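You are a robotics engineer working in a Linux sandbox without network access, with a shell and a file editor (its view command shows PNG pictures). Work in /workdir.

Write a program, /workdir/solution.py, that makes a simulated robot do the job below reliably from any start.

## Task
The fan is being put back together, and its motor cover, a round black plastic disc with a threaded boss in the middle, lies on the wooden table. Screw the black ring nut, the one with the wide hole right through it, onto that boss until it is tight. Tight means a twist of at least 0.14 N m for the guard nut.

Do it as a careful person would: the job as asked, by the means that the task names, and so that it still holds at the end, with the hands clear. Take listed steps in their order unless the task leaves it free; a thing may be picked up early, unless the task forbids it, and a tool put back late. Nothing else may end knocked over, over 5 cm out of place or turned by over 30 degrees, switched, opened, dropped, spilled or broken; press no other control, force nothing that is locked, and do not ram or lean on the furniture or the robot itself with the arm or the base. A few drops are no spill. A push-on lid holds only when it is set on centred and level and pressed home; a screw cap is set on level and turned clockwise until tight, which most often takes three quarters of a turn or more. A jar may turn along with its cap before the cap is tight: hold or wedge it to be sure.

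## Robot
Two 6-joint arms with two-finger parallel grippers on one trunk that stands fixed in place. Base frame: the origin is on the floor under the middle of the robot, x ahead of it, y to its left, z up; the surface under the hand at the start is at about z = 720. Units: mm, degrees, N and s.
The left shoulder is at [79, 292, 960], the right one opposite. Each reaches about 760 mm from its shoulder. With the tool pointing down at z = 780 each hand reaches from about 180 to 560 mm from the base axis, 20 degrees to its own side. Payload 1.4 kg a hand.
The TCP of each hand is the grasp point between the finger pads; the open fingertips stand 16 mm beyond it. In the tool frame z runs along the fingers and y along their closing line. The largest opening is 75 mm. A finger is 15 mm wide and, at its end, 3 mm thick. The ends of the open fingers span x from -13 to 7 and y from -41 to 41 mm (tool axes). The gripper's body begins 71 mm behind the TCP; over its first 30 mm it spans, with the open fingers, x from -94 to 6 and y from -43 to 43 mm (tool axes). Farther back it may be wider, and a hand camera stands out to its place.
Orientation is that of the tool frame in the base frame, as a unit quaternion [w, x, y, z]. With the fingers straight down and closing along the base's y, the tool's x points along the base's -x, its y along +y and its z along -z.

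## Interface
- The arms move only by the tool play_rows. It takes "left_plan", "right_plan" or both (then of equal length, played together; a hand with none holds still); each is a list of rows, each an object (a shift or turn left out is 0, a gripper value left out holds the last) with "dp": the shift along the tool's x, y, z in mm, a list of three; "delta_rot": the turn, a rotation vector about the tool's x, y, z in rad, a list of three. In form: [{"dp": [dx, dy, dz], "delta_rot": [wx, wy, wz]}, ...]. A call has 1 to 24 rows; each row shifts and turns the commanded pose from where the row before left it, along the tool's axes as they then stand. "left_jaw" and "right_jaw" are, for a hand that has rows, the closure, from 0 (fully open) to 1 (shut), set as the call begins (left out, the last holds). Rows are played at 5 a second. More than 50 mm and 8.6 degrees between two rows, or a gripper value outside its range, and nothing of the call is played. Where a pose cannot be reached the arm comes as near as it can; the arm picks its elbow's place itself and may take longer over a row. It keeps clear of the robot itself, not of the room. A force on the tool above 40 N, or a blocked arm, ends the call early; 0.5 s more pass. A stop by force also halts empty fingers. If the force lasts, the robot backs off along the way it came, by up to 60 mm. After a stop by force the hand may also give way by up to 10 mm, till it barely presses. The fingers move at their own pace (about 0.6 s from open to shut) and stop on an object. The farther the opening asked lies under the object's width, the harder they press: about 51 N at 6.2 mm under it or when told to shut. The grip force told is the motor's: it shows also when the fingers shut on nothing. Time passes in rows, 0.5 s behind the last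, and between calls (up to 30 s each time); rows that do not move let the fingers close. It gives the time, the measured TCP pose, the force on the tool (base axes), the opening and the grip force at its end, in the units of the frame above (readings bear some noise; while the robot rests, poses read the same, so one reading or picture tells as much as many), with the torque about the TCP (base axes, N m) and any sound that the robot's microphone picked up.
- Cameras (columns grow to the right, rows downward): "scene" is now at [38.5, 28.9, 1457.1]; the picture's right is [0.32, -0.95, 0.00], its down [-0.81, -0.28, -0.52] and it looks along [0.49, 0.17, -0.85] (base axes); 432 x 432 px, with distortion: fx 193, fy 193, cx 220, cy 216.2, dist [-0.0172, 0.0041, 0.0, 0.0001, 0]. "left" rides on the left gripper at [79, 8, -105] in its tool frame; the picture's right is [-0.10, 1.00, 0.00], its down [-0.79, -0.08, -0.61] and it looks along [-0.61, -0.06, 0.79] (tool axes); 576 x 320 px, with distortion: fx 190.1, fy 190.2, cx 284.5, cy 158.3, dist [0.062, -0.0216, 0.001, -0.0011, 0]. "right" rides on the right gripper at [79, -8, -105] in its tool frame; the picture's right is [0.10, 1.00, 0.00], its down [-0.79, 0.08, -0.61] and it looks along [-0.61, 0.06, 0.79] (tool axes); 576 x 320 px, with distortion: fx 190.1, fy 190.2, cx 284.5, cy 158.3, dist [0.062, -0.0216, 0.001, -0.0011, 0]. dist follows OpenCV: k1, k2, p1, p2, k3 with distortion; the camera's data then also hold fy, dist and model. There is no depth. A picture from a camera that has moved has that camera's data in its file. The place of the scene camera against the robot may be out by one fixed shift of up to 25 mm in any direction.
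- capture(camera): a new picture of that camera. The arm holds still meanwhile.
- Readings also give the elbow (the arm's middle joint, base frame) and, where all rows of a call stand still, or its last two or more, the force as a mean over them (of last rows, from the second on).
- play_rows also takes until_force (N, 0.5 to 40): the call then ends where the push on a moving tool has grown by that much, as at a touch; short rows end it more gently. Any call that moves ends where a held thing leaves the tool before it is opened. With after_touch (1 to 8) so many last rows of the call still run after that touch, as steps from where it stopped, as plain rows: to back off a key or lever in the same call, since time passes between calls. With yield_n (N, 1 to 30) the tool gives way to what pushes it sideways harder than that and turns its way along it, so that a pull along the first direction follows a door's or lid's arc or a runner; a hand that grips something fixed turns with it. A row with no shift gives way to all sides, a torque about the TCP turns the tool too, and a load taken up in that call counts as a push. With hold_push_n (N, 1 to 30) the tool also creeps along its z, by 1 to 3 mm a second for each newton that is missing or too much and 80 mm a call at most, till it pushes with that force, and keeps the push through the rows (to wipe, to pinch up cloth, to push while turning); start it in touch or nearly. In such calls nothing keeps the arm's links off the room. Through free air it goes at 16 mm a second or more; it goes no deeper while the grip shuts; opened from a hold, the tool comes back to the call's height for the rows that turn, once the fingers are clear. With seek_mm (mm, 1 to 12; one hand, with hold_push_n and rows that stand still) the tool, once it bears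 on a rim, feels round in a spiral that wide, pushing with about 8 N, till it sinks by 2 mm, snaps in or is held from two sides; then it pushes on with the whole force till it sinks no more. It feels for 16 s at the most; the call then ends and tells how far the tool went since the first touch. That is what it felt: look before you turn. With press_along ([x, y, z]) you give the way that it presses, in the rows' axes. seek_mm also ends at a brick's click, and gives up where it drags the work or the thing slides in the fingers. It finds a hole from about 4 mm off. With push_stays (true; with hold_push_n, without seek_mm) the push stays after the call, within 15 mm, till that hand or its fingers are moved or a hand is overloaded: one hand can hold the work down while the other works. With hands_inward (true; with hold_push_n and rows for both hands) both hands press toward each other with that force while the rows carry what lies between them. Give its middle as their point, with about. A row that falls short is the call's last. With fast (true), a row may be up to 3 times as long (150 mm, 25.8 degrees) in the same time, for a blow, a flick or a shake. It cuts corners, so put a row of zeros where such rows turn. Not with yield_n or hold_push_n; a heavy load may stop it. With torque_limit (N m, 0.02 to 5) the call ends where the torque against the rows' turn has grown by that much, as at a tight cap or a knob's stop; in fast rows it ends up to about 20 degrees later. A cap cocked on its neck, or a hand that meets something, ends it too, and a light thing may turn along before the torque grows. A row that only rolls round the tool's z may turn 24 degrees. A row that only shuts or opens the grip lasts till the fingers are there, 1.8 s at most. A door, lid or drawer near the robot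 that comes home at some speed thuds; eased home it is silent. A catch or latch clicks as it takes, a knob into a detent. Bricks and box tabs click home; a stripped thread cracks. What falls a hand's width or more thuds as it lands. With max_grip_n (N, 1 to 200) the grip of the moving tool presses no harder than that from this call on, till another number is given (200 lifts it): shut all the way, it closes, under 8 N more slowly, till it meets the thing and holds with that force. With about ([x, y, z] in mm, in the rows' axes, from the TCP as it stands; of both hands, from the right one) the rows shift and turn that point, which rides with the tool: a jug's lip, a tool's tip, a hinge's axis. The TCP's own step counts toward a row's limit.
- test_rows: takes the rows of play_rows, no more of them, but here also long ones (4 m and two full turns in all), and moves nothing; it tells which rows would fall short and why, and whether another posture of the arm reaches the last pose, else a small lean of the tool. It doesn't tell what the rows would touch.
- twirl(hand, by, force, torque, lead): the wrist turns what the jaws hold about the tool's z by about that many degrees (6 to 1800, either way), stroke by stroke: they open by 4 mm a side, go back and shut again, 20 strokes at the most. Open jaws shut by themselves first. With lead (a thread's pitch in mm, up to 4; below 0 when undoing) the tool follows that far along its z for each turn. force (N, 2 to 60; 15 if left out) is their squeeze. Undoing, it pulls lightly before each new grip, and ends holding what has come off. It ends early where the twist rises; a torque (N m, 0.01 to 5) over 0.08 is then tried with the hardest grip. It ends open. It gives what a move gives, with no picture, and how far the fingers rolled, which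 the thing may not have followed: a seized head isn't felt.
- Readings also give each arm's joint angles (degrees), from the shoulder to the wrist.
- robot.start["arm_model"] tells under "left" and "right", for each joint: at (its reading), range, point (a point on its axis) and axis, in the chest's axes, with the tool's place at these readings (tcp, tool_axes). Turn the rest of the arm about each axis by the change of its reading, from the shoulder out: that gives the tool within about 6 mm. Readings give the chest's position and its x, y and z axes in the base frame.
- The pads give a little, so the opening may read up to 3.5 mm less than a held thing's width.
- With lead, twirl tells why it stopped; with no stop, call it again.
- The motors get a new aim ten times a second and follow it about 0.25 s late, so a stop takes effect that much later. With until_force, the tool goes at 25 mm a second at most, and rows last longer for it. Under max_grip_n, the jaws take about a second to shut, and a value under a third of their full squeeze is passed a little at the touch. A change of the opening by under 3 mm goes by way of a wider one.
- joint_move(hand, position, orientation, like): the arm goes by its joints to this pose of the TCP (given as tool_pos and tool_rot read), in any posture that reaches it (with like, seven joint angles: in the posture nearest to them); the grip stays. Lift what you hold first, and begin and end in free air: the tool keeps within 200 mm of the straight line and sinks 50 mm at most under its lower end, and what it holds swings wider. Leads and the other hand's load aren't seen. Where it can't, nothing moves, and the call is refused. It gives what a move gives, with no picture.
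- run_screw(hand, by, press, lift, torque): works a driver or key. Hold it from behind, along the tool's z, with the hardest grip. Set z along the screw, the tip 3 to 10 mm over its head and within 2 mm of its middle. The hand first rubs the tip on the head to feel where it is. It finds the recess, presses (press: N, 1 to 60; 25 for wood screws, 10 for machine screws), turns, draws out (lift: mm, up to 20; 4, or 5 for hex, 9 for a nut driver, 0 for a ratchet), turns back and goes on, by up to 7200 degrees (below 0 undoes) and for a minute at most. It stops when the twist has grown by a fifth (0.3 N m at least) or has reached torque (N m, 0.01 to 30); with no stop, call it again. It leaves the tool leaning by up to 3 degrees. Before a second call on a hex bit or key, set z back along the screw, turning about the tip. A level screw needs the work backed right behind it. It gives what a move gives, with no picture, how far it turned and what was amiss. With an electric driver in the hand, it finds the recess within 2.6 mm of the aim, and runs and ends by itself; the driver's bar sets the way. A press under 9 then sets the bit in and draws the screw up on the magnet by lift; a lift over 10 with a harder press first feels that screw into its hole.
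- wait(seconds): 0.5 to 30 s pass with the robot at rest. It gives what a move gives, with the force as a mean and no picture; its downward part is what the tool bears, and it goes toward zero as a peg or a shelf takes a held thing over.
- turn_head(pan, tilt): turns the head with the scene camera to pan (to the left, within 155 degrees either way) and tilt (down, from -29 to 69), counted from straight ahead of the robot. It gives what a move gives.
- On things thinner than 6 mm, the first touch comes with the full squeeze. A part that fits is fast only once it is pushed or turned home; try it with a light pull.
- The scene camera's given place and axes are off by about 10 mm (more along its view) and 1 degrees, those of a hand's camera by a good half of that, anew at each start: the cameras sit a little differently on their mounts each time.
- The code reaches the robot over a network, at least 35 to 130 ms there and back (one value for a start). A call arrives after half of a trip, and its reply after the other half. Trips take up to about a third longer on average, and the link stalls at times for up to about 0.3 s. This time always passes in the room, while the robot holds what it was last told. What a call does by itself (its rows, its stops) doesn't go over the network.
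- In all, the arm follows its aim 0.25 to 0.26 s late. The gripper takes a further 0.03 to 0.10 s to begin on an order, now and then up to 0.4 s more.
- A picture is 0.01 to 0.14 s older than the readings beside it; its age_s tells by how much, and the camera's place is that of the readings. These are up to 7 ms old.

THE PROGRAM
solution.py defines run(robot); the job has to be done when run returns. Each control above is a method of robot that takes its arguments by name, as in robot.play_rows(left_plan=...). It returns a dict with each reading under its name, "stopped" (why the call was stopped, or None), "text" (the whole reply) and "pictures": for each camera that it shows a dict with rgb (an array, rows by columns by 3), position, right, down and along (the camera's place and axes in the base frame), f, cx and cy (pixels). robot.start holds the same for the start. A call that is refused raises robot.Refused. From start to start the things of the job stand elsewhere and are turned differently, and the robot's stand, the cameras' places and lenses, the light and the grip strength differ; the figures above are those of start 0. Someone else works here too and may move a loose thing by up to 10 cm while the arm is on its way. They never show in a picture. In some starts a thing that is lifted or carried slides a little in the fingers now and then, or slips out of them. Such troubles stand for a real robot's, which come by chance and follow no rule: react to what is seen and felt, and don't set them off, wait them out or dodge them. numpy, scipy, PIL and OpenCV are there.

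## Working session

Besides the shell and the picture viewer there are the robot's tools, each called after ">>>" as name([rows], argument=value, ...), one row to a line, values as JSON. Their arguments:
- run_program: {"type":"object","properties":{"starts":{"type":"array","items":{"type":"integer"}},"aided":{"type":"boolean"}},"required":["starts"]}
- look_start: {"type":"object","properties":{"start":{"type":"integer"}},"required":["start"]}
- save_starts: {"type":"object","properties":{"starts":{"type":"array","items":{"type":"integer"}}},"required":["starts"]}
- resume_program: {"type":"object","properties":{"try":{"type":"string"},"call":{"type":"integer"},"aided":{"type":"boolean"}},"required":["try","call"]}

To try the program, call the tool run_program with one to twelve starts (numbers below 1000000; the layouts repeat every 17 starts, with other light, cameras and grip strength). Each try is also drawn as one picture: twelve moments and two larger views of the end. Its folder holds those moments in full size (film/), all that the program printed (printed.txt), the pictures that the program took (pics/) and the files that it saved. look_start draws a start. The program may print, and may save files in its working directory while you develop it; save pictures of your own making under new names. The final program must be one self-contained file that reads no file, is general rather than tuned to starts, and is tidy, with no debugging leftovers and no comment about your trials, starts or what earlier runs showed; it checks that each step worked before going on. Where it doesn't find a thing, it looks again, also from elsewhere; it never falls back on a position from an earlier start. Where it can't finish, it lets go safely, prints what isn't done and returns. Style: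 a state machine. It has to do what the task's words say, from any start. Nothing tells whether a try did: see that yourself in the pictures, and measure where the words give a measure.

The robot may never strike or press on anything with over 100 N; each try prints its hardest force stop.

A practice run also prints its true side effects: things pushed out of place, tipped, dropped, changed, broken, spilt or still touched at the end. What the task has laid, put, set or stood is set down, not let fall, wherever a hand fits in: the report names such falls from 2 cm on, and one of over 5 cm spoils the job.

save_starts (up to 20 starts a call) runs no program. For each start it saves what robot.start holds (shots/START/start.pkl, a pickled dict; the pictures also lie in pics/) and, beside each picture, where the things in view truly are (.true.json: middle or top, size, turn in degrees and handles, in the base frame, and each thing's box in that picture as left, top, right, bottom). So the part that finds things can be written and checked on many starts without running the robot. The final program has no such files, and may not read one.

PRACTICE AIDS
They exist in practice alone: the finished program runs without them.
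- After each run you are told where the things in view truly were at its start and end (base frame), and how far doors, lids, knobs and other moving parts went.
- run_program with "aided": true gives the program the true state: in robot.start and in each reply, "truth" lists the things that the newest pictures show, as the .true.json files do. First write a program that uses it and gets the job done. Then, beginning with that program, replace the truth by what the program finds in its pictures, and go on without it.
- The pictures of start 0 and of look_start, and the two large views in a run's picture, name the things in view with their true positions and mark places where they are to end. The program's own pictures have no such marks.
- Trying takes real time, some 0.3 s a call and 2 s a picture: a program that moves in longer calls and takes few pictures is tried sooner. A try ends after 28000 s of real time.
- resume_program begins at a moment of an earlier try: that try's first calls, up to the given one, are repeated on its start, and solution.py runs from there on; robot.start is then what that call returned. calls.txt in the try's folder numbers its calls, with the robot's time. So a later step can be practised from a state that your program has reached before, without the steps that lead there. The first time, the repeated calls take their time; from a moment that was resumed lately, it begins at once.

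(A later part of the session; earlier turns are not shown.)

```bash
cd /workdir; ls; ls dev; cat dev/core.py
```

```text
dev
pics
runs
shots
solution.py
start0
aim.txt
core.py
debug.py
e1.py
e3.py
exp.py
f1.py
f2.py
f3.py
f4.py
full.py
h1.py
job.py
k1.py
kin.py
lg.py
lib0.py
mk.sh
mont.py
quick.py
s1.py
s2.py
sm.py
so.sh
start0.txt
t1.py
t2.py
vis0.py
from copy import copy
from itertools import groupby, product

import cv2
import numpy as np
from scipy import ndimage
from scipy.spatial.transform import Rotation

# The parts, in mm. A solid is a list of rings: inner radius, outer radius, bottom, top.
TABLE_Z = 720.0
NUT_HEIGHT, NUT_HOLE, NUT_BODY, NUT_FLANGE, NUT_RIB = 15.5, 20.0, 28.6, 32.7, 33.5
COVER_RIM, COVER_SEAT, COVER_HEIGHT = 63.0, 12.0, 32.0
NUT_SOLID = [(NUT_HOLE, NUT_FLANGE, 0, 2.5), (NUT_HOLE, NUT_BODY, 0, NUT_HEIGHT)]
COVER_SOLID = [(0, COVER_RIM, 0, 2), (0, 41, 0, COVER_SEAT), (0, 20, 0, COVER_HEIGHT)]

# A finger's outline as its hand's camera sees it: tool x, y outward from the pad, tool z.
FINGER = np.array([(-28, -0.2, -18), (-14, -0.8, 0), (-5, -0.1, 14), (1, -0.1, 16), (7.2, 0, 15.5),
                   (7.2, 2.5, 15.5), (7.2, 4.3, 6), (7.2, 6.2, -6), (7.2, 10, -18), (7.2, 21.9, -46)])
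FINGER_SAMPLES = (8, 8, 3, 2, 4, 4, 5, 6, 12)
GRIP_POINT = np.array([0.0, 0.0, 9.5])

AHEAD, UP = np.array([1.0, 0.0, 0.0]), np.array([0.0, 0.0, 1.0])
CLOCK = np.radians(np.arange(0, 360, 30))
WORK_CENTRE = np.array([480.0, 0.0, TABLE_Z])

# Heights of the nut's underside over the table, in mm.
CARRY_HEIGHT, OVER_BOSS, ON_THREAD, SEATED = 37.0, 42.0, 22.0, 15.0
PITCH = 2.5

# Pressing down while turning makes the table hold the cover against the twist.
TURN_PUSH = 22.0  # N
TIGHT_TWIST = 0.22  # N m over the twist of the free-running nut

REACH = 615.0
LEANS = (14, 20, 25, 30, 35, 40, 7, 0)
MAX_SETBACKS, MAX_STROKES = 10, 40


# ---------------------------------------------------------------- geometry

def unit(v):
    v = np.asarray(v, float)
    return v / np.maximum(np.linalg.norm(v, axis=-1, keepdims=True), 1e-9)


def rot(vector):
    return Rotation.from_rotvec(vector).as_matrix()


def rotvec(matrix):
    return Rotation.from_matrix(matrix).as_rotvec()


def spin(degrees):
    return rot(UP * np.radians(degrees))


def wrap(degrees, period=360.0):
    return (degrees + period / 2) % period - period / 2


def angle_between(a, b):
    return np.degrees(np.arctan2(np.linalg.norm(np.cross(a, b)), a @ b))


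def circle(radius, height, angles):
    return np.stack([radius * np.cos(angles), radius * np.sin(angles), height + 0 * angles], -1)


def cylinder(radius, bottom, top):
    angles = np.radians(np.arange(0, 360, 15))
    return np.vstack([circle(radius, bottom, angles), circle(radius, top, angles)])


class Pose:
    """A rigid frame: origin p and axes R (as columns)."""

    def __init__(self, p=(0, 0, 0), R=np.eye(3)):
        self.p, self.R = np.array(p, float), np.array(R, float)

    def __matmul__(self, other):
        return Pose(self.p + self.R @ other.p, self.R @ other.R)

    def __call__(self, points):
        return np.asarray(points, float) @ self.R.T + self.p

    def inv(self):
        return Pose(-self.R.T @ self.p, self.R.T)

    def shifted(self, by):
        return Pose(self.p + by, self.R)

    @property
    def axis(self):
        return self.R[:, 2]


def grasp(point, heading, lean):
    """The tool pose with its grip point at point, the fingers leaning out towards heading."""
    R = spin(heading) @ rot([0, -np.radians(lean), 0]) @ np.diag([-1.0, 1.0, -1.0])
    return Pose(np.asarray(point, float) - R @ GRIP_POINT, R)


def heading_of(tool):
    return np.degrees(np.arctan2(-tool.R[0, 1], tool.R[1, 1]))


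# ---------------------------------------------------------------- outlines

def blocked(solid, eye, points, ribs=False):
    """Which sight lines from eye through points meet the solid."""
    way = (points - eye) / (points[:, 2:] - eye[2])
    hit = np.zeros(len(points), bool)
    for inner, outer, bottom, top in solid:
        cut = eye + way * (np.linspace(bottom, top, 9)[:, None, None] - eye[2])
        radius = np.hypot(cut[..., 0], cut[..., 1])
        hit |= ((radius >= inner) & (radius <= outer)).any(0)
        if ribs:
            off_rib = np.abs(wrap(np.degrees(np.arctan2(cut[..., 1], cut[..., 0])), 60))
            hit |= ((radius >= outer) & (radius <= NUT_RIB + 1) & (off_rib < 6)).any(0)
    return hit


def ring_outline(solid, edges, eye, ribs=False, count=72):
    """Points and tangents of those circular edges that stand against the background."""
    angles = np.linspace(0, 2 * np.pi, count, endpoint=False)
    points, tangents = [], []
    for radius, height, side in edges:
        free = ~blocked(solid, eye, circle(radius + 0.1 * side, height, angles), ribs)
        free &= ~blocked(solid, eye, circle(radius + 3 * side, height, angles), ribs)
        points.append(circle(radius, height, angles[free]))
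        tangents.append(circle(-side, 0, angles[free] + np.pi / 2))
    return np.vstack(points), np.vstack(tangents)


def cover_outline(eye):
    return ring_outline(COVER_SOLID, [(COVER_RIM, 0, 1), (COVER_RIM, 2, 1)], eye, count=120)


def nut_outline(eye, ribs=False):
    edges = [(NUT_FLANGE, 0, 1), (NUT_FLANGE, 2.5, 1), (NUT_BODY, NUT_HEIGHT, 1),
             (NUT_HOLE, 0, -1), (NUT_HOLE, NUT_HEIGHT, -1)]
    return ring_outline(NUT_SOLID, edges, eye, ribs)


def ribbed_nut_outline(eye):
    return nut_outline(eye, ribs=True)


def finger_outline(width):
    points, tangents = [], []
    for side in (-1, 1):
        corners = (FINGER + [0, width / 2, 0]) * [1, side, 1]
        for a, b, count in zip(corners[:-1], corners[1:], FINGER_SAMPLES):
            spread = 0.3 if np.linalg.norm(b - a) < 4 else 1.0
            share = 0.5 + spread * ((np.arange(count) + 0.5) / count - 0.5)
            points.append(a + (b - a) * share[:, None])
            tangents.append(np.tile(unit(b - a) * side, (count, 1)))
    return np.vstack(points), np.vstack(tangents)


# ---------------------------------------------------------------- pictures

def lattice(*spans):
    """All points of a box grid; each span is (half extent, step)."""
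    axes = [np.arange(-(half // step), half // step + 1) * step for half, step in spans]
    return np.stack(np.meshgrid(*axes, indexing="ij"), -1).reshape(-1, len(spans)).astype(float)


class View:
    """One picture with its camera, in which dark outlines are searched and fitted."""

    def __init__(self, picture, mount=Pose()):
        axes = np.array([picture["right"], picture["down"], picture["along"]], float).T
        self.camera = Pose(picture["position"], rot(rotvec(axes))) @ mount
        self.focal = np.array([picture["f"], picture.get("fy", picture["f"])], float)
        self.centre = np.array([picture["cx"], picture["cy"]], float)
        self.lens = np.array(picture.get("dist", np.zeros(5)), float)
        self.rgb = np.asarray(picture["rgb"])
        # Bright and brown is high, dark and grey is low, so that shadowed wood stays apart from black.
        self.tone = self.rgb.astype(np.float32) @ np.array([0.8, 0.2, -0.5], np.float32)
        self.log_tone = np.log(np.maximum(cv2.GaussianBlur(self.tone, (0, 0), 0.7), 0) + 8)
        self.usable = np.zeros(self.tone.shape, np.uint8)
        self.usable[3:-3, 3:-3] = 1

    def copy(self):
        twin = copy(self)
        twin.usable = self.usable.copy()
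        return twin

    def project(self, points):
        local = self.camera.inv()(points)
        depth = np.maximum(local[..., 2], 1.0)
        x, y = local[..., 0] / depth, local[..., 1] / depth
        r2 = np.minimum(x * x + y * y, 3.6)
        k1, k2, p1, p2, k3 = self.lens
        gain = 1 + r2 * (k1 + r2 * (k2 + r2 * k3)) + 2 * np.clip(p1 * y + p2 * x, -0.1, 0.1)
        return np.stack([x * gain + p2 * r2, y * gain + p1 * r2], -1) * self.focal + self.centre

    @staticmethod
    def sample(image, pixels, order=1):
        return ndimage.map_coordinates(image, [pixels[..., 1], pixels[..., 0]], order=order, mode="nearest")

    def sees(self, pixels):
        return self.sample(self.usable, pixels, 0) > 0

    def hide(self, points, margin=3):
        """Leave the convex hull of these points out of every search."""
        hull = cv2.convexHull(np.clip(self.project(points), -3000, 3000).round().astype(np.int32))
        cv2.fillPoly(self.usable, [hull], 0)
        cv2.polylines(self.usable, [hull], True, 0, 2 * margin)

    def hide_fingers(self, tool, width):
        root = np.array([(-60, 0, -45), (7, 27, -57), (7, 0, -70)])
        for side in (-1, 1):
            for part in (FINGER[1:-1], np.vstack([FINGER[[0, 1, -2, -1]], root])):
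                self.hide(tool((part + [0, width / 2, 0]) * [1, side, 1]))
        self.hide(tool([(7, y, z) for y in (-62, 0, 62) for z in (-51, -110)]))

    def brownness(self, points):
        """How much like bare wood the picture is at each of these points that it shows."""
        pixels = self.project(points)
        smooth = cv2.GaussianBlur(self.rgb.astype(np.float32), (0, 0), 1.5)
        red, green, blue = (self.sample(smooth[..., i], pixels[self.sees(pixels)]) for i in range(3))
        return (red - blue) / (red + green + blue + 30)

    def spot(self, body, surround, hole=None):
        """Where on the table something dark of this shape lies on lighter ground; None if nowhere."""
        places = lattice((330, 3), (450, 3), (0, 1)) + WORK_CENTRE
        places = places[self.sees(self.project(places))]

        def tones(points):
            return np.sort(self.sample(self.log_tone, self.project(places[:, None] + points)), 1)

        dark = tones(body)
        contrast = tones(surround)[:, 2] - dark[:, -len(body) // 6]
        if hole is not None:
            contrast = np.minimum(contrast, 2 * (tones(hole)[:, 0] - dark.mean(1)))
        for best in np.argsort(-contrast)[:60]:
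            ground = self.brownness(places[best] + surround)
            if contrast[best] > 0.3 and (ground > 0.06).sum() >= 0.6 * len(surround):
                return Pose(places[best])
        return None

    def spot_nut(self):
        return self.spot(circle(25, 10, CLOCK), circle(46, 6, CLOCK), [UP * 8])

    def spot_cover(self):
        return self.spot(np.vstack([circle(52, 1, CLOCK), circle(28, 12, CLOCK[::2])]), circle(74, 1, CLOCK))

    def edge_normals(self, points, tangents):
        pixels = self.project(points)
        along = unit(self.project(points + 0.3 * tangents) - pixels)
        return pixels, np.stack([along[:, 1], -along[:, 0]], -1)

    def search(self, outline, pose, shifts, gap=2.0, contrast=0.5):
        """The shift of pose at which the outline best parts dark from light."""
        points, tangents = outline(pose.inv()(self.camera.p))
        points, tangents = pose(points[::2]), tangents[::2] @ pose.R.T
        normals = self.edge_normals(points, tangents)[1] * gap
        pixels = self.project(points + shifts[:, None])
        step = self.sample(self.log_tone, pixels + normals) - self.sample(self.log_tone, pixels - normals)
        score = np.where(self.sees(pixels), np.tanh(np.maximum(step, 0) / contrast), 0.3).sum(1)
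        return pose.shifted(shifts[score.argmax()])

    def find_edges(self, pixels, normals, reach):
        """The offset of the best dark-to-light step along each normal, and whether it is distinct."""
        offsets = np.arange(-reach - 2.5, reach + 2.55, 0.1)
        profile = self.sample(self.tone, pixels[:, None] + normals[:, None] * offsets[:, None])
        slope = ndimage.gaussian_filter1d(profile, 7, order=1, axis=1)
        best = slope[:, 25:-25].argmax(1) + 25
        rows = np.arange(len(pixels))
        ratio = (profile[rows, best + 20] + 8) / (np.maximum(profile[rows, best - 20], 0) + 8)
        return offsets[best], (ratio > 1.15) & (np.abs(offsets[best]) < reach - 0.05)

    def fit(self, outline, pose, slack_mm=10.0, slack_deg=(4.0, 4.0, 0.01), reaches=(4, 3, 2, 2)):
        """Pull the outline on to the picture's edges.

        Returns the pose, the share of the visible outline that met an edge, and the share visible.
        """
        stiffness = 1 / np.r_[[slack_mm] * 3, np.radians(slack_deg)] ** 2
        nudges = np.diag([0.05] * 3 + [0.0005] * 3)
        change, support, visible = np.zeros(6), 0.0, 0.0

        def moved(by):
            return pose @ Pose(by[:3], rot(by[3:]))

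        for reach in reaches:
            now = moved(change)
            points, tangents = outline(now.inv()(self.camera.p))
            pixels, normals = self.edge_normals(now(points), tangents @ now.R.T)
            seen = self.sees(pixels)
            if seen.sum() < 12:
                return pose, 0.0, 0.0
            offsets, distinct = self.find_edges(pixels, normals, reach)
            edges = pixels + normals * offsets[:, None]

            def misfit(by):
                return ((self.project(moved(by)(points)) - edges) * normals).sum(1)

            for scale in (reach / 2, reach / 4, reach / 6):
                miss = misfit(change)
                slopes = np.stack([(misfit(change + n) - miss) / n.sum() for n in nudges], 1)
                weighted = slopes.T * (seen & distinct) / (scale ** 2 + miss ** 2) * scale ** 2 / 0.5 ** 2
                change -= np.linalg.solve(weighted @ slopes + np.diag(stiffness),
                                          weighted @ miss + stiffness * change)
            support = (distinct & (np.abs(misfit(change)) < 0.8))[seen].mean()
            visible = seen.mean()
        return moved(change), support, visible

    def turn_to_ribs(self, nut):
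        """The nut's pose turned about its axis so that its x points at a rib."""
        eye = nut.inv()(self.camera.p)
        angles = np.radians(np.arange(360.0))
        total, count = np.zeros(60), np.zeros(60)
        for radius, height in ((31, 14.5), (32.5, 14.5), (32, 11)):
            points = circle(radius, height, angles)
            pixels = self.project(nut(points))
            use = self.sees(pixels) & ~blocked(NUT_SOLID, eye, points)
            if use.any():
                tone = self.sample(self.log_tone, pixels)
                total += (use * (tone - tone[use].mean())).reshape(6, 60).sum(0)
                count += use.reshape(6, 60).sum(0)
        tone = ndimage.gaussian_filter1d(total / (count + 1), 1.5, mode="wrap")
        return nut @ Pose(R=spin(wrap(tone.argmin(), 60)))

    def rough_shifts(self, pose, span):
        """Trial shifts across and along the line of sight to pose."""
        sight = unit(pose.p - self.camera.p)
        across = unit(np.cross(sight, self.camera.R[:, 1]))
        step = max(1.5, 2 * np.linalg.norm(pose.p - self.camera.p) / self.focal[0])
        grid = lattice((span, step), (span, step), (min(span, 20), 4 * step))
        return grid @ np.array([across, np.cross(sight, across), sight])

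    def measure_nut(self, guess, span, slack_deg=4.0):
        slack = (slack_deg, slack_deg, 0.01)
        nut = self.search(nut_outline, guess, self.rough_shifts(guess, span))
        nut = self.turn_to_ribs(self.fit(nut_outline, nut, slack_deg=slack)[0])
        return self.fit(ribbed_nut_outline, nut, slack_deg=slack, reaches=(2, 2))

    def measure_cover(self, guess, span):
        return self.fit(cover_outline, self.search(cover_outline, guess, self.rough_shifts(guess, span)))

    def measure_nut_height(self, cover):
        """How high the nut sits on the boss, from its top edge against the table; None if that is not seen."""
        self.hide(cover(cylinder(COVER_RIM, 0, 2)), 2)
        heights, contrasts = np.arange(10, 36, 0.25), []
        for height in heights:
            nut = cover @ Pose(UP * height)
            points, tangents = ring_outline(NUT_SOLID, [(NUT_BODY, NUT_HEIGHT, 1)], nut.inv()(self.camera.p))
            pixels, normals = self.edge_normals(nut(points), tangents @ nut.R.T)
            step = self.sample(self.log_tone, pixels + normals) - self.sample(self.log_tone, pixels - normals)
            contrasts.append(np.maximum(step, 0) @ self.sees(pixels))
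        return heights[np.argmax(contrasts)] if max(contrasts) > 6 else None

    def measure_mount(self, tool, width):
        """How the camera really sits against its given place, from where it sees the fingers."""
        fingers = finger_outline(width)
        shifts = lattice((14, 1.4), (14, 1.4), (27, 3)) @ self.camera.R.T
        seen = self.search(lambda eye: fingers, tool, shifts, contrast=0.3)
        seen, support, _ = self.fit(lambda eye: fingers, seen, slack_deg=(0.4, 0.4, 0.4))
        return self.camera.inv() @ tool @ seen.inv() @ self.camera, support


# ---------------------------------------------------------------- arms

class Chain:
    """An arm's kinematics, from the model that the robot gives."""

    def __init__(self, start, side):
        model = start["arm_model"][side]
        chest = Pose(start["chest position"], np.array(start["chest axes"], float).T)
        self.used = [i for i, (low, high) in enumerate(model["range"]) if high > low]
        self.count = len(model["range"])
        self.home = np.radians(model["at"])[self.used]
        self.limits = np.radians(model["range"])[self.used]
        self.limits[2, 0] = np.radians(28)  # Keeps the elbow short of stretched.
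        self.points = chest(np.array(model["point"])[self.used])
        self.axes = unit(np.array(model["axis"])[self.used] @ chest.R.T)
        self.tool = chest @ Pose(model["tcp"], rot(rotvec(np.array(model["tool_axes"], float).T)))

    def forward(self, angles):
        link, points, axes = Pose(), [], []
        for point, axis, turn in zip(self.points, self.axes, rot(self.axes * (angles - self.home)[:, None])):
            points.append(link(point))
            axes.append(link.R @ axis)
            link = link @ Pose(point - turn @ point, turn)
        tool = link @ self.tool
        return tool, np.vstack([np.cross(axes, tool.p - np.array(points)).T, np.array(axes).T])

    def solve(self, target):
        angles, weights = self.home.copy(), np.array([1, 1, 1, 200, 200, 200.0])
        for _ in range(30):
            tool, jacobian = self.forward(angles)
            miss = np.r_[target.p - tool.p, rotvec(target.R @ tool.R.T)] * weights
            if np.linalg.norm(miss) < 0.05:
                return angles
            jacobian *= weights[:, None]
            step = np.linalg.solve(jacobian.T @ jacobian + 25 * np.eye(len(angles)), jacobian.T @ miss)
            angles += step * min(1, 0.5 / np.abs(step).max())
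            angles[2] = max(angles[2], 0.7 * self.limits[2, 0])
        return None

    def all_joints(self, angles):
        readings = np.zeros(self.count)
        readings[self.used] = np.degrees(angles)
        return readings.tolist()

    def margin(self, target):
        """Degrees left to the nearest joint limit at this pose; negative if it is out of reach."""
        angles = self.solve(target)
        if angles is None:
            return -90.0
        return np.degrees(min((angles - self.limits[:, 0]).min(), (self.limits[:, 1] - angles).min()))

    def bearing(self, point):
        return np.degrees(np.arctan2(*(point[:2] - self.points[0, :2])[::-1]))

    def distance(self, point):
        return np.linalg.norm(point[:2] - self.points[0, :2])
```

```bash
cd /workdir; cat dev/job.py
```

```text
class Setback(Exception):
    """A step did not end as it should have."""


class Arm:
    """One soft arm with its camera. Its aim runs ahead of the wanted pose by what sag, friction and load take."""

    STIFFNESS = np.array([80.0, 80.0, 80.0, 20.0, 10.0, 10.0])  # N m a radian
    FRICTION = np.radians([0.2, 0.65, 0.35, 0.3, 0.3, 0.25])

    def __init__(self, robot, side):
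        self.robot, self.side = robot, side
        self.chain = Chain(robot.start, side)
        self.read(robot.start)
        self.camera_to_tool = View(robot.start["pictures"][side]).camera.inv() @ self.tool
        self.mount, self.mount_support = Pose(), 0.0
        self.aim = self.wanted = self.tool
        self.sag, self.lead, self.push = np.zeros(6), np.zeros(6), np.zeros(3)

    def read(self, reply):
        w, x, y, z = reply[f"{self.side}_tool_rot"]
        self.tool = Pose(reply[f"{self.side}_tool_pos"], Rotation.from_quat([x, y, z, w]).as_matrix())
        self.width = reply[f"{self.side}_width"]
        self.torque = np.array(reply[f"{self.side}_torque"])

    @property
    def holds_nut(self):
        return 2 * NUT_BODY - 5 < self.width < 2 * NUT_RIB + 3

    def look(self):
        picture = self.robot.capture(camera=self.side)["pictures"][self.side]
        plain = View(picture)
        self.tool = plain.camera @ self.camera_to_tool
        if self.mount_support < 0.93 and not self.holds_nut:
            mount, support = plain.measure_mount(self.tool, self.width)
            if support > max(self.mount_support, 0.5):
                self.mount, self.mount_support = mount, support
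        view = View(picture, self.mount)
        view.hide_fingers(self.tool, self.width)
        return view

    def angles_at(self, pose):
        angles = self.chain.solve(pose)
        if angles is None:
            raise Setback(f"a pose is out of the {self.side} arm's reach")
        return angles

    def aim_for(self, angles, push):
        tool, jacobian = self.chain.forward(angles)
        load = jacobian.T @ np.r_[push, np.cross(tool.R @ GRIP_POINT, push)] / 1000
        return self.chain.forward(angles + self.sag + self.lead + load / self.STIFFNESS)[0]

    def heading(self, pose):
        bearing = self.chain.bearing(pose.p)
        return bearing + wrap(heading_of(pose) - bearing)

    def path(self, start, end, step, turn_step):
        """Poses on a straight way, the hand turning the way round that the wrist allows."""
        shift, swing = end.p - start.p, self.heading(end) - self.heading(start)
        tilt = rotvec((spin(swing) @ start.R).T @ end.R)
        turn = abs(swing) + np.degrees(np.linalg.norm(tilt))
        count = int(max(np.linalg.norm(shift) / step, turn / turn_step)) + 1
        return [Pose(start.p + share * shift, spin(share * swing) @ start.R @ rot(share * tilt))
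                for share in np.arange(1, count + 1) / count]

    def plan(self, aims):
        steps = [before.inv() @ after for before, after in zip([self.aim] + aims, aims)]
        return {f"{self.side}_plan": [{"dp": s.p.tolist(), "delta_rot": rotvec(s.R).tolist()} for s in steps]}

    def take(self, reply, aim):
        """Read a move's reply, and raise if the move did not get to its aim."""
        self.read(reply)
        self.aim = aim
        trouble = reply["stopped"] or next((key for key in reply if "out of reach" in key), None)
        if trouble:
            self.aim = self.wanted = self.tool
            self.sag, self.lead, self.push = np.zeros(6), np.zeros(6), np.zeros(3)
            raise Setback(trouble)

    def follow(self, path, push=None, **options):
        """Play a path of wanted poses, while the push changes evenly to the one given."""
        angles = [self.angles_at(pose) for pose in [self.wanted] + path]
        pushes = np.linspace(self.push, self.push if push is None else push, len(angles))
        aims = [self.aim]
        for before, now, force in zip(angles, angles[1:], pushes[1:]):
            self.lead = np.clip(self.lead + 4 * (now - before), -self.FRICTION, self.FRICTION)
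            aims += self.path(aims[-1], self.aim_for(now, force), 48, 8.4)
        aims = aims[1:] + aims[-1:]
        self.wanted, self.push = path[-1], pushes[-1]
        for first in range(0, len(aims), 24):
            part = aims[first:first + 24]
            self.take(self.robot.play_rows(**self.plan(part), **options), part[-1])

    def learn_sag(self):
        miss = self.angles_at(self.wanted) - self.angles_at(self.tool)
        self.sag = np.clip(self.sag + 0.8 * miss, -0.06, 0.06)

    def move(self, target, step=25.0, push=None):
        self.follow(self.path(self.wanted, target, step, 7), push)
        self.learn_sag()

    def travel(self, target):
        """Go by the joints from one pose in free air to another."""
        x, y, z, w = Rotation.from_matrix(target.R).as_quat().tolist()
        like = self.chain.all_joints(self.angles_at(target))
        self.take(self.robot.joint_move(hand=self.side, position=target.p.tolist(), orientation=[w, x, y, z],
                                        like=like), target)
        self.wanted, self.sag, self.lead = target, np.zeros(6), np.zeros(6)
        self.read(self.robot.wait(seconds=1.5))

    def press(self, push):
        self.follow([self.tool] * 4, push)

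    def shut(self):
        self.follow([self.wanted] * 5, **{f"{self.side}_jaw": 1.0})

    def let_go(self):
        if self.push.any():
            self.press(np.zeros(3))
        if self.width < 72:
            self.follow([self.wanted] * 4, **{f"{self.side}_jaw": 0.0})

    def park(self):
        """Let go, rise and go to where the arm hides little from the scene camera."""
        self.let_go()
        rise = TABLE_Z + 110 - self.tool.p[2]
        if rise > 15:
            self.move(self.tool.shifted(UP * min(rise, 40)), 12)
            self.move(self.lookout(self.wanted.p * (1, 1, 0) + UP * TABLE_Z, heading_of(self.wanted)))
        rest = grasp(np.r_[self.chain.points[0, :2], TABLE_Z] + (240, 0, 230), 0, 0)
        if np.linalg.norm(self.wanted.p - rest.p) > 1:
            self.travel(rest)

    def reaches(self, poses, push=None):
        """Whether the arm can take all these poses, and give the push at the first."""
        if min(self.chain.margin(pose) for pose in poses) < 3:
            return False
        aims = list(poses)
        if push is not None:
            aims.append(self.aim_for(self.angles_at(poses[0]), push))
        return "fall short" not in self.robot.test_rows(**self.plan(aims))["text"]

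    def can_turn_at(self, pose):
        return self.reaches([pose, pose.shifted(UP * 40)], -UP * TURN_PUSH)

    def free_headings(self, cover, lean):
        """The longest unbroken run of headings at which the hand can work on the boss."""
        runs = [[]]
        for heading in self.chain.bearing(cover.p) + np.arange(-110, 111, 10):
            pose = cover @ grasp(UP * (ON_THREAD + 5), heading, lean)
            if self.can_turn_at(pose.shifted(-5 * AHEAD)) and self.chain.margin(pose.shifted(5 * AHEAD)) > 3:
                runs[-1].append(heading)
            else:
                runs.append([])
        return max(runs, key=len)

    def lookout(self, place, heading=None):
        """A pose in free air from which the hand's camera sees this place on the table."""
        bearing = self.chain.bearing(place)
        headings = bearing + np.array([0, 30, -30, 60, -60, 90, -90]) if heading is None else [heading]
        for short in (0, 40, 80, 120):
            point = place + spin(bearing) @ (-short, 0, 105)
            for lean in LEANS:
                for pose in (grasp(point, each, lean) for each in headings):
                    if self.reaches([pose, pose.shifted(-10 * AHEAD)]):
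                        return pose
        raise Setback(f"the {self.side} hand cannot get over the place")


# ---------------------------------------------------------------- the job

class Job:
    """A state machine: each state does one step, checks it, and returns the next state."""

    def __init__(self, robot):
        self.robot = robot
        self.arms = [Arm(robot, "right"), Arm(robot, "left")]
        self.cover = self.nut = None  # Where the working arm last saw them on the table.
        self.held = None  # The nut's pose in the tool frame while it is carried.
        self.wood = None  # The brownness of the table in the working arm's camera.
        self.height = None  # The nut's height once it is on the boss.
        self.flats = None  # A heading at which the pads come between the nut's ribs.
        self.swing = None  # The lean and the headings for the strokes.
        self.twists = [0.08] * 4
        self.strokes = self.room_made = 0

    def run(self):
        state, setbacks = self.survey, 0
        while state:
            try:
                state = state()
            except (Setback, self.robot.Refused) as trouble:
                print(f"Setback in {state.__name__}: {trouble}")
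                setbacks += 1
                state = self.recover if setbacks < MAX_SETBACKS else self.give_up

    # Seeing

    def see_nut(self, view, guess, span):
        nut, support, visible = view.measure_nut(guess, span)
        if support < 0.65 or visible < 0.3:
            raise Setback("the nut is not where it was expected")
        return nut

    def see_cover(self, span):
        """Measure the cover afresh, past whatever hides it, and return the view."""
        view = self.arm.look()
        past = view.copy()
        if self.held is not None:
            past.hide((self.arm.tool @ self.held)(cylinder(NUT_RIB + 1, 0, NUT_HEIGHT)))
        elif self.height is not None and span < 20:
            past.hide(self.cover(cylinder(NUT_RIB + 1, self.height, self.height + NUT_HEIGHT)))
        cover, support, visible = past.measure_cover(self.cover, span)
        if support < 0.7 or visible < 0.3:
            raise Setback("the cover is not where it was expected")
        self.cover = cover
        return view

    def views_of_table(self):
        """Views of the work place: from the head first, then from either hand."""
        for pan, tilt in ((0, 60), (-25, 52), (25, 52)):
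            self.robot.turn_head(pan=pan, tilt=tilt)
            yield View(self.robot.capture(camera="scene")["pictures"]["scene"])
        for arm in self.arms:
            arm.travel(grasp(WORK_CENTRE + (-60, 0.3 * arm.chain.points[0, 1], 200), 0, 7))
            view = arm.look()
            arm.park()
            yield view

    # States

    def survey(self):
        for arm in sorted(self.arms, key=lambda arm: arm.tool.p[2]):
            arm.park()
        self.cover = self.nut = self.held = self.swing = None
        for view in self.views_of_table():
            self.cover = self.cover or view.spot_cover()
            if self.cover and self.height is not None:
                return self.choose_turning_arm
            self.nut = self.nut or view.spot_nut()
            if self.cover and self.nut:
                return self.inspect_parts
        raise Setback(f"the {'nut' if self.cover else 'cover'} is nowhere to be seen")

    def inspect_parts(self):
        """Choose the arm that fetches the nut, and let it look at both parts from close by."""
        def effort(arm):
            to_nut, to_cover = arm.chain.distance(self.nut.p), arm.chain.distance(self.cover.p)
            return max(to_nut, to_cover) + 0.3 * to_cover if max(to_nut, to_cover) < REACH else 1000 + to_nut

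        self.arm = arm = min(self.arms, key=effort)
        if arm.chain.distance(self.cover.p) < REACH + 40:
            arm.travel(arm.lookout(self.cover.p))
            self.see_cover(45)
        arm.travel(arm.lookout(self.nut.p))
        view = arm.look()
        self.nut = self.see_nut(view, self.nut, 45)
        self.wood = np.median(view.brownness(self.nut(cylinder(55, 0, 0))))
        return self.pick

    def choose_grip(self):
        """Heading and lean for gripping the nut between its ribs, such that it can be taken as far as needed."""
        arm, nut = self.arm, self.nut
        bearing = arm.chain.bearing(nut.p)
        beyond = nut.shifted(spin(bearing) @ (6 * AHEAD))
        headings = sorted(range(-180, 181, 60), key=lambda heading: abs(heading + heading_of(nut) - bearing))[:3]
        grips = [(heading, lean) for lean, heading in product(LEANS, headings)
                 if arm.reaches([beyond @ grasp(UP * height, heading, lean) for height in (5, 58)])]
        if not grips:
            raise Setback("the nut is out of reach")
        for lean, alike in groupby(grips, key=lambda grip: grip[1]):
            if len(arm.free_headings(self.cover, lean)) >= 5:
                return next(alike)
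        for place, (heading, lean) in product(self.relay_places(), grips):
            if arm.chain.margin(grasp(place.p + (8, 0, 50), arm.chain.bearing(place.p), lean)) > 3:
                return heading, lean
        return grips[0]

    def pick(self):
        arm = self.arm
        heading, lean = self.choose_grip()
        for height, step, span in ((58, 15, 25), (34, 10, 10), (21, 6, 6), (9, 5, 6)):
            arm.move(self.nut @ grasp(UP * height, heading, lean), step)
            self.nut = self.see_nut(arm.look(), self.nut, span)
        arm.shut()
        if not arm.holds_nut:
            raise Setback("the fingers missed the nut")
        self.held = arm.tool.inv() @ self.nut
        arm.move(arm.wanted.shifted(UP * (CARRY_HEIGHT - 10)), 10)
        self.held = arm.tool.inv() @ self.see_nut(arm.look(), arm.tool @ self.held, 9)
        return self.carry

    def nut_has_slid(self, view):
        """Check the held nut's outline against the table, and measure it afresh if it is off."""
        if not self.arm.holds_nut:
            raise Setback("the nut slipped out of the fingers")
        for _, radius, bottom, top in COVER_SOLID:
            view.hide(self.cover(cylinder(radius, bottom, top)), 2)
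        expected = self.arm.tool @ self.held
        _, support, visible = view.fit(ribbed_nut_outline, expected, 0.01, (0.01, 0.01, 0.01), (2,))
        if support > 0.7 or visible < 0.2:
            return False
        self.held = self.arm.tool.inv() @ self.see_nut(view, expected, 12)
        return True

    def hold_over(self, place, point, heading):
        """The tool pose that holds the nut level at this point of place."""
        hand = self.held.inv()
        return place @ Pose(point, spin(heading - heading_of(hand))) @ hand

    def carry(self):
        """Bring the nut to the cover's side, check how it sits in the fingers, and lift it over the boss."""
        arm = self.arm
        headings = arm.free_headings(self.cover, angle_between(self.held.axis, -UP))
        if len(headings) < 4:
            return self.hand_on
        heading = np.mean(headings)
        beside = 90 * unit(self.cover.inv()(self.nut.p) * (1, 1, 0))
        arm.move(self.hold_over(self.cover, beside + UP * CARRY_HEIGHT, heading))
        self.nut_has_slid(self.see_cover(25))
        for share in (0.7, 0):
            arm.move(self.hold_over(self.cover, share * beside + UP * OVER_BOSS, heading), 15)
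            if self.nut_has_slid(self.see_cover(12)):
                return self.carry
        return self.set_on

    def set_on(self):
        """Lower the nut over the boss; where it stays on the rim, turn it to and fro till it drops."""
        arm = self.arm
        heading = heading_of(self.cover.inv() @ arm.tool)
        for height in (39, 36, 33, 30):
            arm.move(self.hold_over(self.cover, UP * height, heading), 3)
            self.see_cover(6)
        for attempt in range(30):
            height = (self.cover.inv() @ arm.tool @ self.held).p[2]
            if height < ON_THREAD + 3:
                self.held, self.height = None, ON_THREAD
                return self.turn
            offset = circle(0.4 * np.sqrt(max(attempt - 6, 0)), height - 1, 2.4 * attempt)
            wiggle = abs(wrap(5 * attempt + 20, 60)) - 15
            arm.move(self.hold_over(self.cover, offset, heading + wiggle), 3, -3 * self.cover.axis)
            self.see_cover(6)
        raise Setback("the nut does not go over the boss")

    def turn(self):
        """One stroke: press the nut down and turn it clockwise till the wrist runs out or the twist rises."""
        arm, cover = self.arm, self.cover
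        self.strokes += 1
        hand, push = cover.inv() @ arm.tool, -TURN_PUSH * cover.axis
        turned, twist, stiff = 0, 0, 0
        if arm.can_turn_at(arm.tool):
            arm.press(push)
        while stiff < 2:
            angles = turned + np.array([1, 2] if stiff else [3, 6] if twist > TIGHT_TWIST / 4 else [5, 10, 15])
            path = [cover @ Pose(-UP * PITCH * angle / 360, spin(-angle)) @ hand for angle in angles]
            while path and not arm.can_turn_at(path[-1]):
                path.pop()
            if not path:
                break
            arm.follow(path, push)
            turned = angles[len(path) - 1]
            self.twists.append(arm.torque @ cover.axis)
            twist = self.twists[-1] - np.median(self.twists)
            stiff = stiff + 1 if twist > TIGHT_TWIST else 0
        arm.press(np.zeros(3))
        self.flats = heading_of(arm.tool)
        seen = self.see_cover(15).measure_nut_height(self.cover)
        self.height = seen or max(self.height - PITCH * turned / 360, SEATED)
        if stiff >= 2:
            return self.finish
        planned = self.swing and np.linalg.norm(self.cover.p - self.swing[2]) < 4
        return self.regrip if planned else self.choose_turning_arm

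    def lift_off(self):
        self.arm.let_go()
        self.arm.move(self.arm.wanted.shifted(self.cover.axis * 30), 10)

    def choose_turning_arm(self):
        """Choose the arm and lean with the longest strokes, and bring that hand over the boss."""
        best = (None, None, [])
        for lean, arm in product(LEANS, sorted(self.arms, key=lambda arm: arm is not self.arm)):
            headings = arm.free_headings(self.cover, lean)
            if len(headings) > len(best[2]):
                best = (arm, lean, headings)
            if len(headings) >= 13:
                break
        arm, lean, headings = best
        if len(headings) < 8 and self.arm.holds_nut and self.room_made < 30:
            return self.make_room
        if len(headings) < 4:
            raise Setback("no hand has room to turn the nut")
        if self.arm.holds_nut and arm is self.arm:
            self.lift_off()
        else:
            self.arm.park()
            self.arm = arm
            arm.travel(arm.lookout(self.cover.p, np.mean(headings)))
            self.see_cover(45)
            headings = arm.free_headings(self.cover, lean)
        self.swing = lean, headings, self.cover.p
        return self.regrip

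    def make_room(self):
        """Slide the cover a little, by its nut, towards the middle of the work place."""
        self.room_made += 15
        shift = self.cover.R @ (15 * unit((WORK_CENTRE - self.cover.p) * (1, 1, 0)))
        self.arm.move(self.arm.wanted.shifted(shift), 4)
        self.cover = self.cover.shifted(shift)
        self.see_cover(15)
        return self.choose_turning_arm

    def regrip(self):
        """Let go, swing back over the nut and take it again between its ribs."""
        arm, (lean, headings, _) = self.arm, self.swing
        if self.strokes >= MAX_STROKES:
            return self.give_up
        if arm.holds_nut:
            self.lift_off()
        heading = headings[-1] - (headings[-1] - self.flats) % 60
        if heading < headings[0] + 20:
            heading = headings[-1]
        for above, step, look in ((38, 20, True), (27, 5, False), (18, 5, True), (9, 5, False)):
            arm.move(self.cover @ grasp(UP * (self.height + above), heading, lean), step)
            if look:
                self.see_cover(15)
        arm.shut()
        if not arm.holds_nut:
            raise Setback("the fingers missed the nut on the boss")
        self.see_cover(10)
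        return self.turn

    def finish(self):
        self.lift_off()
        self.arm.park()
        print("Done: the nut is screwed down tight on the cover.")

    def put_down(self, places):
        """Set the held nut on the first of these places where the table is bare."""
        arm = self.arm
        for place in places:
            heading = arm.chain.bearing(place.p)
            over, down = (self.hold_over(place, UP * height, heading) for height in (CARRY_HEIGHT, 0))
            if not arm.reaches([over, down]):
                continue
            arm.move(over)
            view = arm.look()
            view.hide((arm.tool @ self.held)(cylinder(NUT_RIB + 3, -3, NUT_HEIGHT)))
            ground = view.brownness(place(np.vstack([cylinder(radius, 0, 0) for radius in (15, 35, 55)])))
            if np.mean(ground > 0.6 * self.wood) > 0.95:
                arm.move(down, 6)
                arm.press(-7 * UP)
                self.held = None
                return self.survey
        raise Setback("there is no free place to put the nut down")

    def places_on_the_way(self):
        way = self.cover.p - self.nut.p
        return [self.nut.shifted(unit(way) * gone) for gone in np.arange(0, max(np.linalg.norm(way) - 125, 1), 15)]

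    def relay_places(self):
        """Places where the nut can wait for the arm nearest to the cover, the easiest first."""
        taker = min(self.arms, key=lambda arm: arm.chain.distance(self.cover.p))
        return sorted(self.places_on_the_way(),
                      key=lambda place: max(arm.chain.distance(place.p) for arm in (self.arm, taker)))

    def hand_on(self):
        """The boss is out of reach with this grip: put the nut down nearer to it, to be fetched again."""
        return self.put_down(self.relay_places())

    def recover(self):
        arm = self.arm
        if self.held is None or not arm.holds_nut:
            return self.survey
        over_cover = (self.cover.inv() @ arm.tool @ self.held).p
        if np.linalg.norm(over_cover[:2]) < COVER_RIM:
            arm.move(arm.tool.shifted(UP * (OVER_BOSS - over_cover[2])), 5, np.zeros(3))
        return self.put_down(self.places_on_the_way())

    def give_up(self):
        for arm in self.arms:
            arm.park()
        print("Not done.")


def run(robot):
    Job(robot).run()
```

```bash
cd /workdir; cat dev/debug.py dev/quick.py dev/mk.sh dev/sm.py dev/so.sh dev/lg.py; ls runs | tail -30
```

```text
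# ================= DEBUG
import pickle, time, traceback
np.set_printoptions(precision=1, suppress=True, linewidth=220)
DBG = {'truth': {}, 'last': {}, 'log': []}
class Rec:
    def __init__(s, r):
        s.r = r; s.start = r.start; s.Refused = r.Refused; s.note('start', {}, r.start)
    def note(s, n, kw, o):
        for t in o.get('truth', []) or []: DBG['truth'][t['name']] = t
        if 'right_tool_pos' in o: DBG['last'] = o
        if n != 'test_rows': DBG['log'].append((n, kw, dict(o)))
        DBG['n'] = DBG.get('n', -1) + 1
        extra = [l for l in o['text'].split('\n') if n in ('play_rows', 'joint_move') and not l.startswith(('time', 'left_', 'right_', 'chest', 'head', 'left joints allow', 'right joints allow', 'truth'))]
        if extra: print('   !!', extra)
        return o
    def __getattr__(s, n):
        return lambda **kw: s.note(n, kw, getattr(s.r, n)(**kw))
def tr():
    T = DBG['truth']
    return 'TRUE ' + ' '.join('%s y%d t%d' % (np.array(T[n]['centre']).astype(int), T[n]['yaw'], T[n].get('tilt', 0)) for n in ('guard nut', 'motor cover') if n in T) if T else ''
def fp(P): return '%s %s h%.0f' % (P.p, np.degrees(P.axis[:2]), heading_of(P))
def spy(cls, name, after=None, before=None):
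    f = getattr(cls, name)
    def g(self, *a, **k):
        if before: before(self, *a, **k)
        r = f(self, *a, **k)
        if after: after(self, r, *a, **k)
        return r
    g.__name__ = name; setattr(cls, name, g)
def p_follow(a, r, path, *x, **k):
    o = DBG['last']; h = a.side
    print('   #%d mv' % DBG['n'], h[0], o['time_s'], a.tool(GRIP_POINT), 'hd %.0f' % heading_of(a.tool), 'e', a.tool.p - a.wanted.p, np.degrees(rotvec(a.tool.R @ a.wanted.R.T)), 'F', o[h + '_force'], 'Tz', o[h + '_torque'][2], 'w', a.width)
spy(Arm, 'follow', p_follow); spy(Arm, 'travel', p_follow)
def p_cover(v, r, *a, **k):
    j = DBG['job']; c = r[0]; rel = c.inv() @ j.arm.tool
    print('   #%d cover' % DBG['n'], fp(c), 's%.2f v%.2f' % r[1:], 'NUT ' + fp(rel @ j.held) if j.held is not None else 'GRIP %s' % rel(GRIP_POINT), tr())
spy(View, 'measure_cover', p_cover)
def p_nut(v, r, *a, **k):
    j = DBG['job']; h = r[0].inv() @ j.arm.tool; h = Pose(R=spin(-heading_of(h))) @ h
    print('   #%d nut' % DBG['n'], fp(r[0]), 's%.2f v%.2f' % r[1:], 'grip', h(GRIP_POINT), 'lean %.1f roll %.1f' % (np.degrees(np.arcsin(h.axis[0])), np.degrees(h.R[2, 1])), tr())
spy(View, 'measure_nut', p_nut)
spy(View, 'measure_mount', lambda v, r, *a: print('   mount', r[0].p, np.degrees(rotvec(r[0].R)), '%.2f' % r[1]))
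spy(View, 'measure_nut_height', lambda v, r, *a: print('   height', r, tr()))
spy(View, 'spot', lambda v, r, *a: print('   spot', r and r.p))
spy(Arm, 'free_headings', lambda a, r, c, lean: print('   free', a.side, '%.0f' % lean, np.array(r[:1] + r[-1:])))
STATES = [n for n in 'survey inspect_parts pick carry set_on turn choose_turning_arm regrip finish hand_on recover give_up put_down back_off inspect_boss'.split() if hasattr(Job, n)]
for n in STATES: spy(Job, n, None, lambda j, *a, n=n: print('==', n, j.arm.side, DBG['last'].get('time_s'), 'cpu %.0f' % time.process_time()))
def run(robot):
    try:
        DBG['job'] = Job(Rec(robot)); DBG['job'].run()
    except Exception: traceback.print_exc(file=__import__('sys').stdout)
    pickle.dump([(n, kw, {k: v for k, v in o.items() if k != 'text'}) for n, kw, o in DBG['log']], open('log.pkl', 'wb'))
    print((' ' * 99 + '\n') * 25)
def _t(self):
    self.arm.press(-8*UP); self.arm.park(); print('stopped after set_on')
Job.turn = _t
#!/bin/bash
cd /workdir/dev; if [ "$1" = final ]; then cat core.py job.py > ../solution.py; else cat core.py job.py debug.py > ../solution.py; fi; cat core.py job.py > full.py; python3 -c "import ast;ast.parse(open('/workdir/solution.py').read())"
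import sys,glob,re
for d in sorted(glob.glob('/workdir/runs/%s_start*'%sys.argv[1]),key=lambda d:int(d.split('start')[1])):
    L=[l.rstrip() for l in open(d+'/printed.txt') if l.strip()]
    out=[];n=0;tz=[];cur=''
    for l in L:
        if l.startswith('=='):
            if cur=='set_on': out[-1]+='(%d)'%n
            w=l.split();cur=w[1];n=0
            out.append({'regrip':'r','turn':'T','choose_turning_arm':'cta','inspect_parts':'ins','survey':'sv','pick':'pick-'+w[2][0]}.get(cur,cur))
        elif ' mv ' in l:
            n+=1
            if cur=='turn': tz.append(float(re.search(r'Tz (\S+)',l)[1]))
        elif not l.startswith('  '): out.append('<'+l.replace('Setback in ','')[:70]+'>')
        elif '!!' in l and 'sound' in l: out.append('{'+l.strip()[3:120]+'}')
    hs=[l.split()[1] for l in L if l.startswith('   height')]
    s=int(d.split('start')[1])
    print(s,'L%d'%(s%17),' '.join(out).replace('r T','rT'),'tz',tz[-4:],'h',hs[:1],hs[-1:],'mount',[l.split()[-1] for l in L if l.startswith('   mount')][:5])
#!/bin/bash
# set_on trace
for r in "$@"; do echo "-- $r"; grep -v '^ *$' /workdir/runs/$r/printed.txt | awk '/^== /{f=0} /== set_on/{f=1} f&&/ cover /{print}' | sed 's/.*NUT \(\[[^]]*\]\).*/\1/; s/\[ */[/; s/  */ /g' | tr '\n' ' '; echo; done
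from full import *
import pickle,re
from vis0 import show,grid
np.set_printoptions(precision=2,suppress=True,linewidth=190)
def load(run):
    """pictures by call number: dict n -> (side, picture, tool, width, truth); mounts by side"""
    d='/workdir/runs/'+run; log=pickle.load(open(d+'/log.pkl','rb'))
    nums=[0]+[int(re.match(r'\s*(\d+)',l)[1]) for l in open(d+'/calls.txt') if re.match(r'\s*\d+',l) and 'test_rows' not in l]
    nums=nums[-len(log):] if len(nums)>len(log) else nums
    out={}
    for n,(name,kw,o) in zip(nums,log):
        if 'right_tool_pos' in o: last=o
        if name=='capture':
            s=kw['camera']; T=w=None
            if s!='scene':
                st=log[0][2]; q=st[s+'_tool_rot']; T=Pose(st[s+'_tool_pos'],Rotation.from_quat(q[1:]+q[:1]).as_matrix()); w=last[s+'_width']
                T=View(o['pictures'][s]).camera@View(st['pictures'][s]).camera.inv()@T
            out[n]=(s,o['pictures'][s],T,w,{t['name']:t for t in o.get('truth',[]) or []})
    mounts={'scene':(Pose(),1)}
    for n,(s,p,T,w,t) in out.items():
        if mounts.get(s,(0,0))[1]<.93 and w>70:
            m=View(p).measure_mount(T,w)
            if m[1]>mounts.get(s,(0,0))[1]: mounts[s]=m
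    def view(n):
        s,p,T,w,t=out[n]; v=View(p,mounts[s][0])
        if T: v.hide_fingers(T,w)
        v.tool,v.truth=T,t; return v
    view.out=out
    return view
def ov(v,P,outline=ribbed_nut_outline,col=(255,0,0)): return (v.project(P(outline(P.inv()(v.camera.p))[0])),col)
def fp(P): return '%s %s h%.0f' % (P.p, np.degrees(P.axis[:2]), heading_of(P))
007_start3
007_start5
007_start7
008_start0
009_start0
011_start1
012_start0
013_start1
013_start13
013_start2
013_start3
013_start4
013_start5
013_start6
013_start7
013_start8
013_start9
014_start1
015_start10
015_start11
015_start12
015_start13
015_start14
015_start15
015_start16
015_start17
015_start18
015_start19
015_start2
015_start3
```

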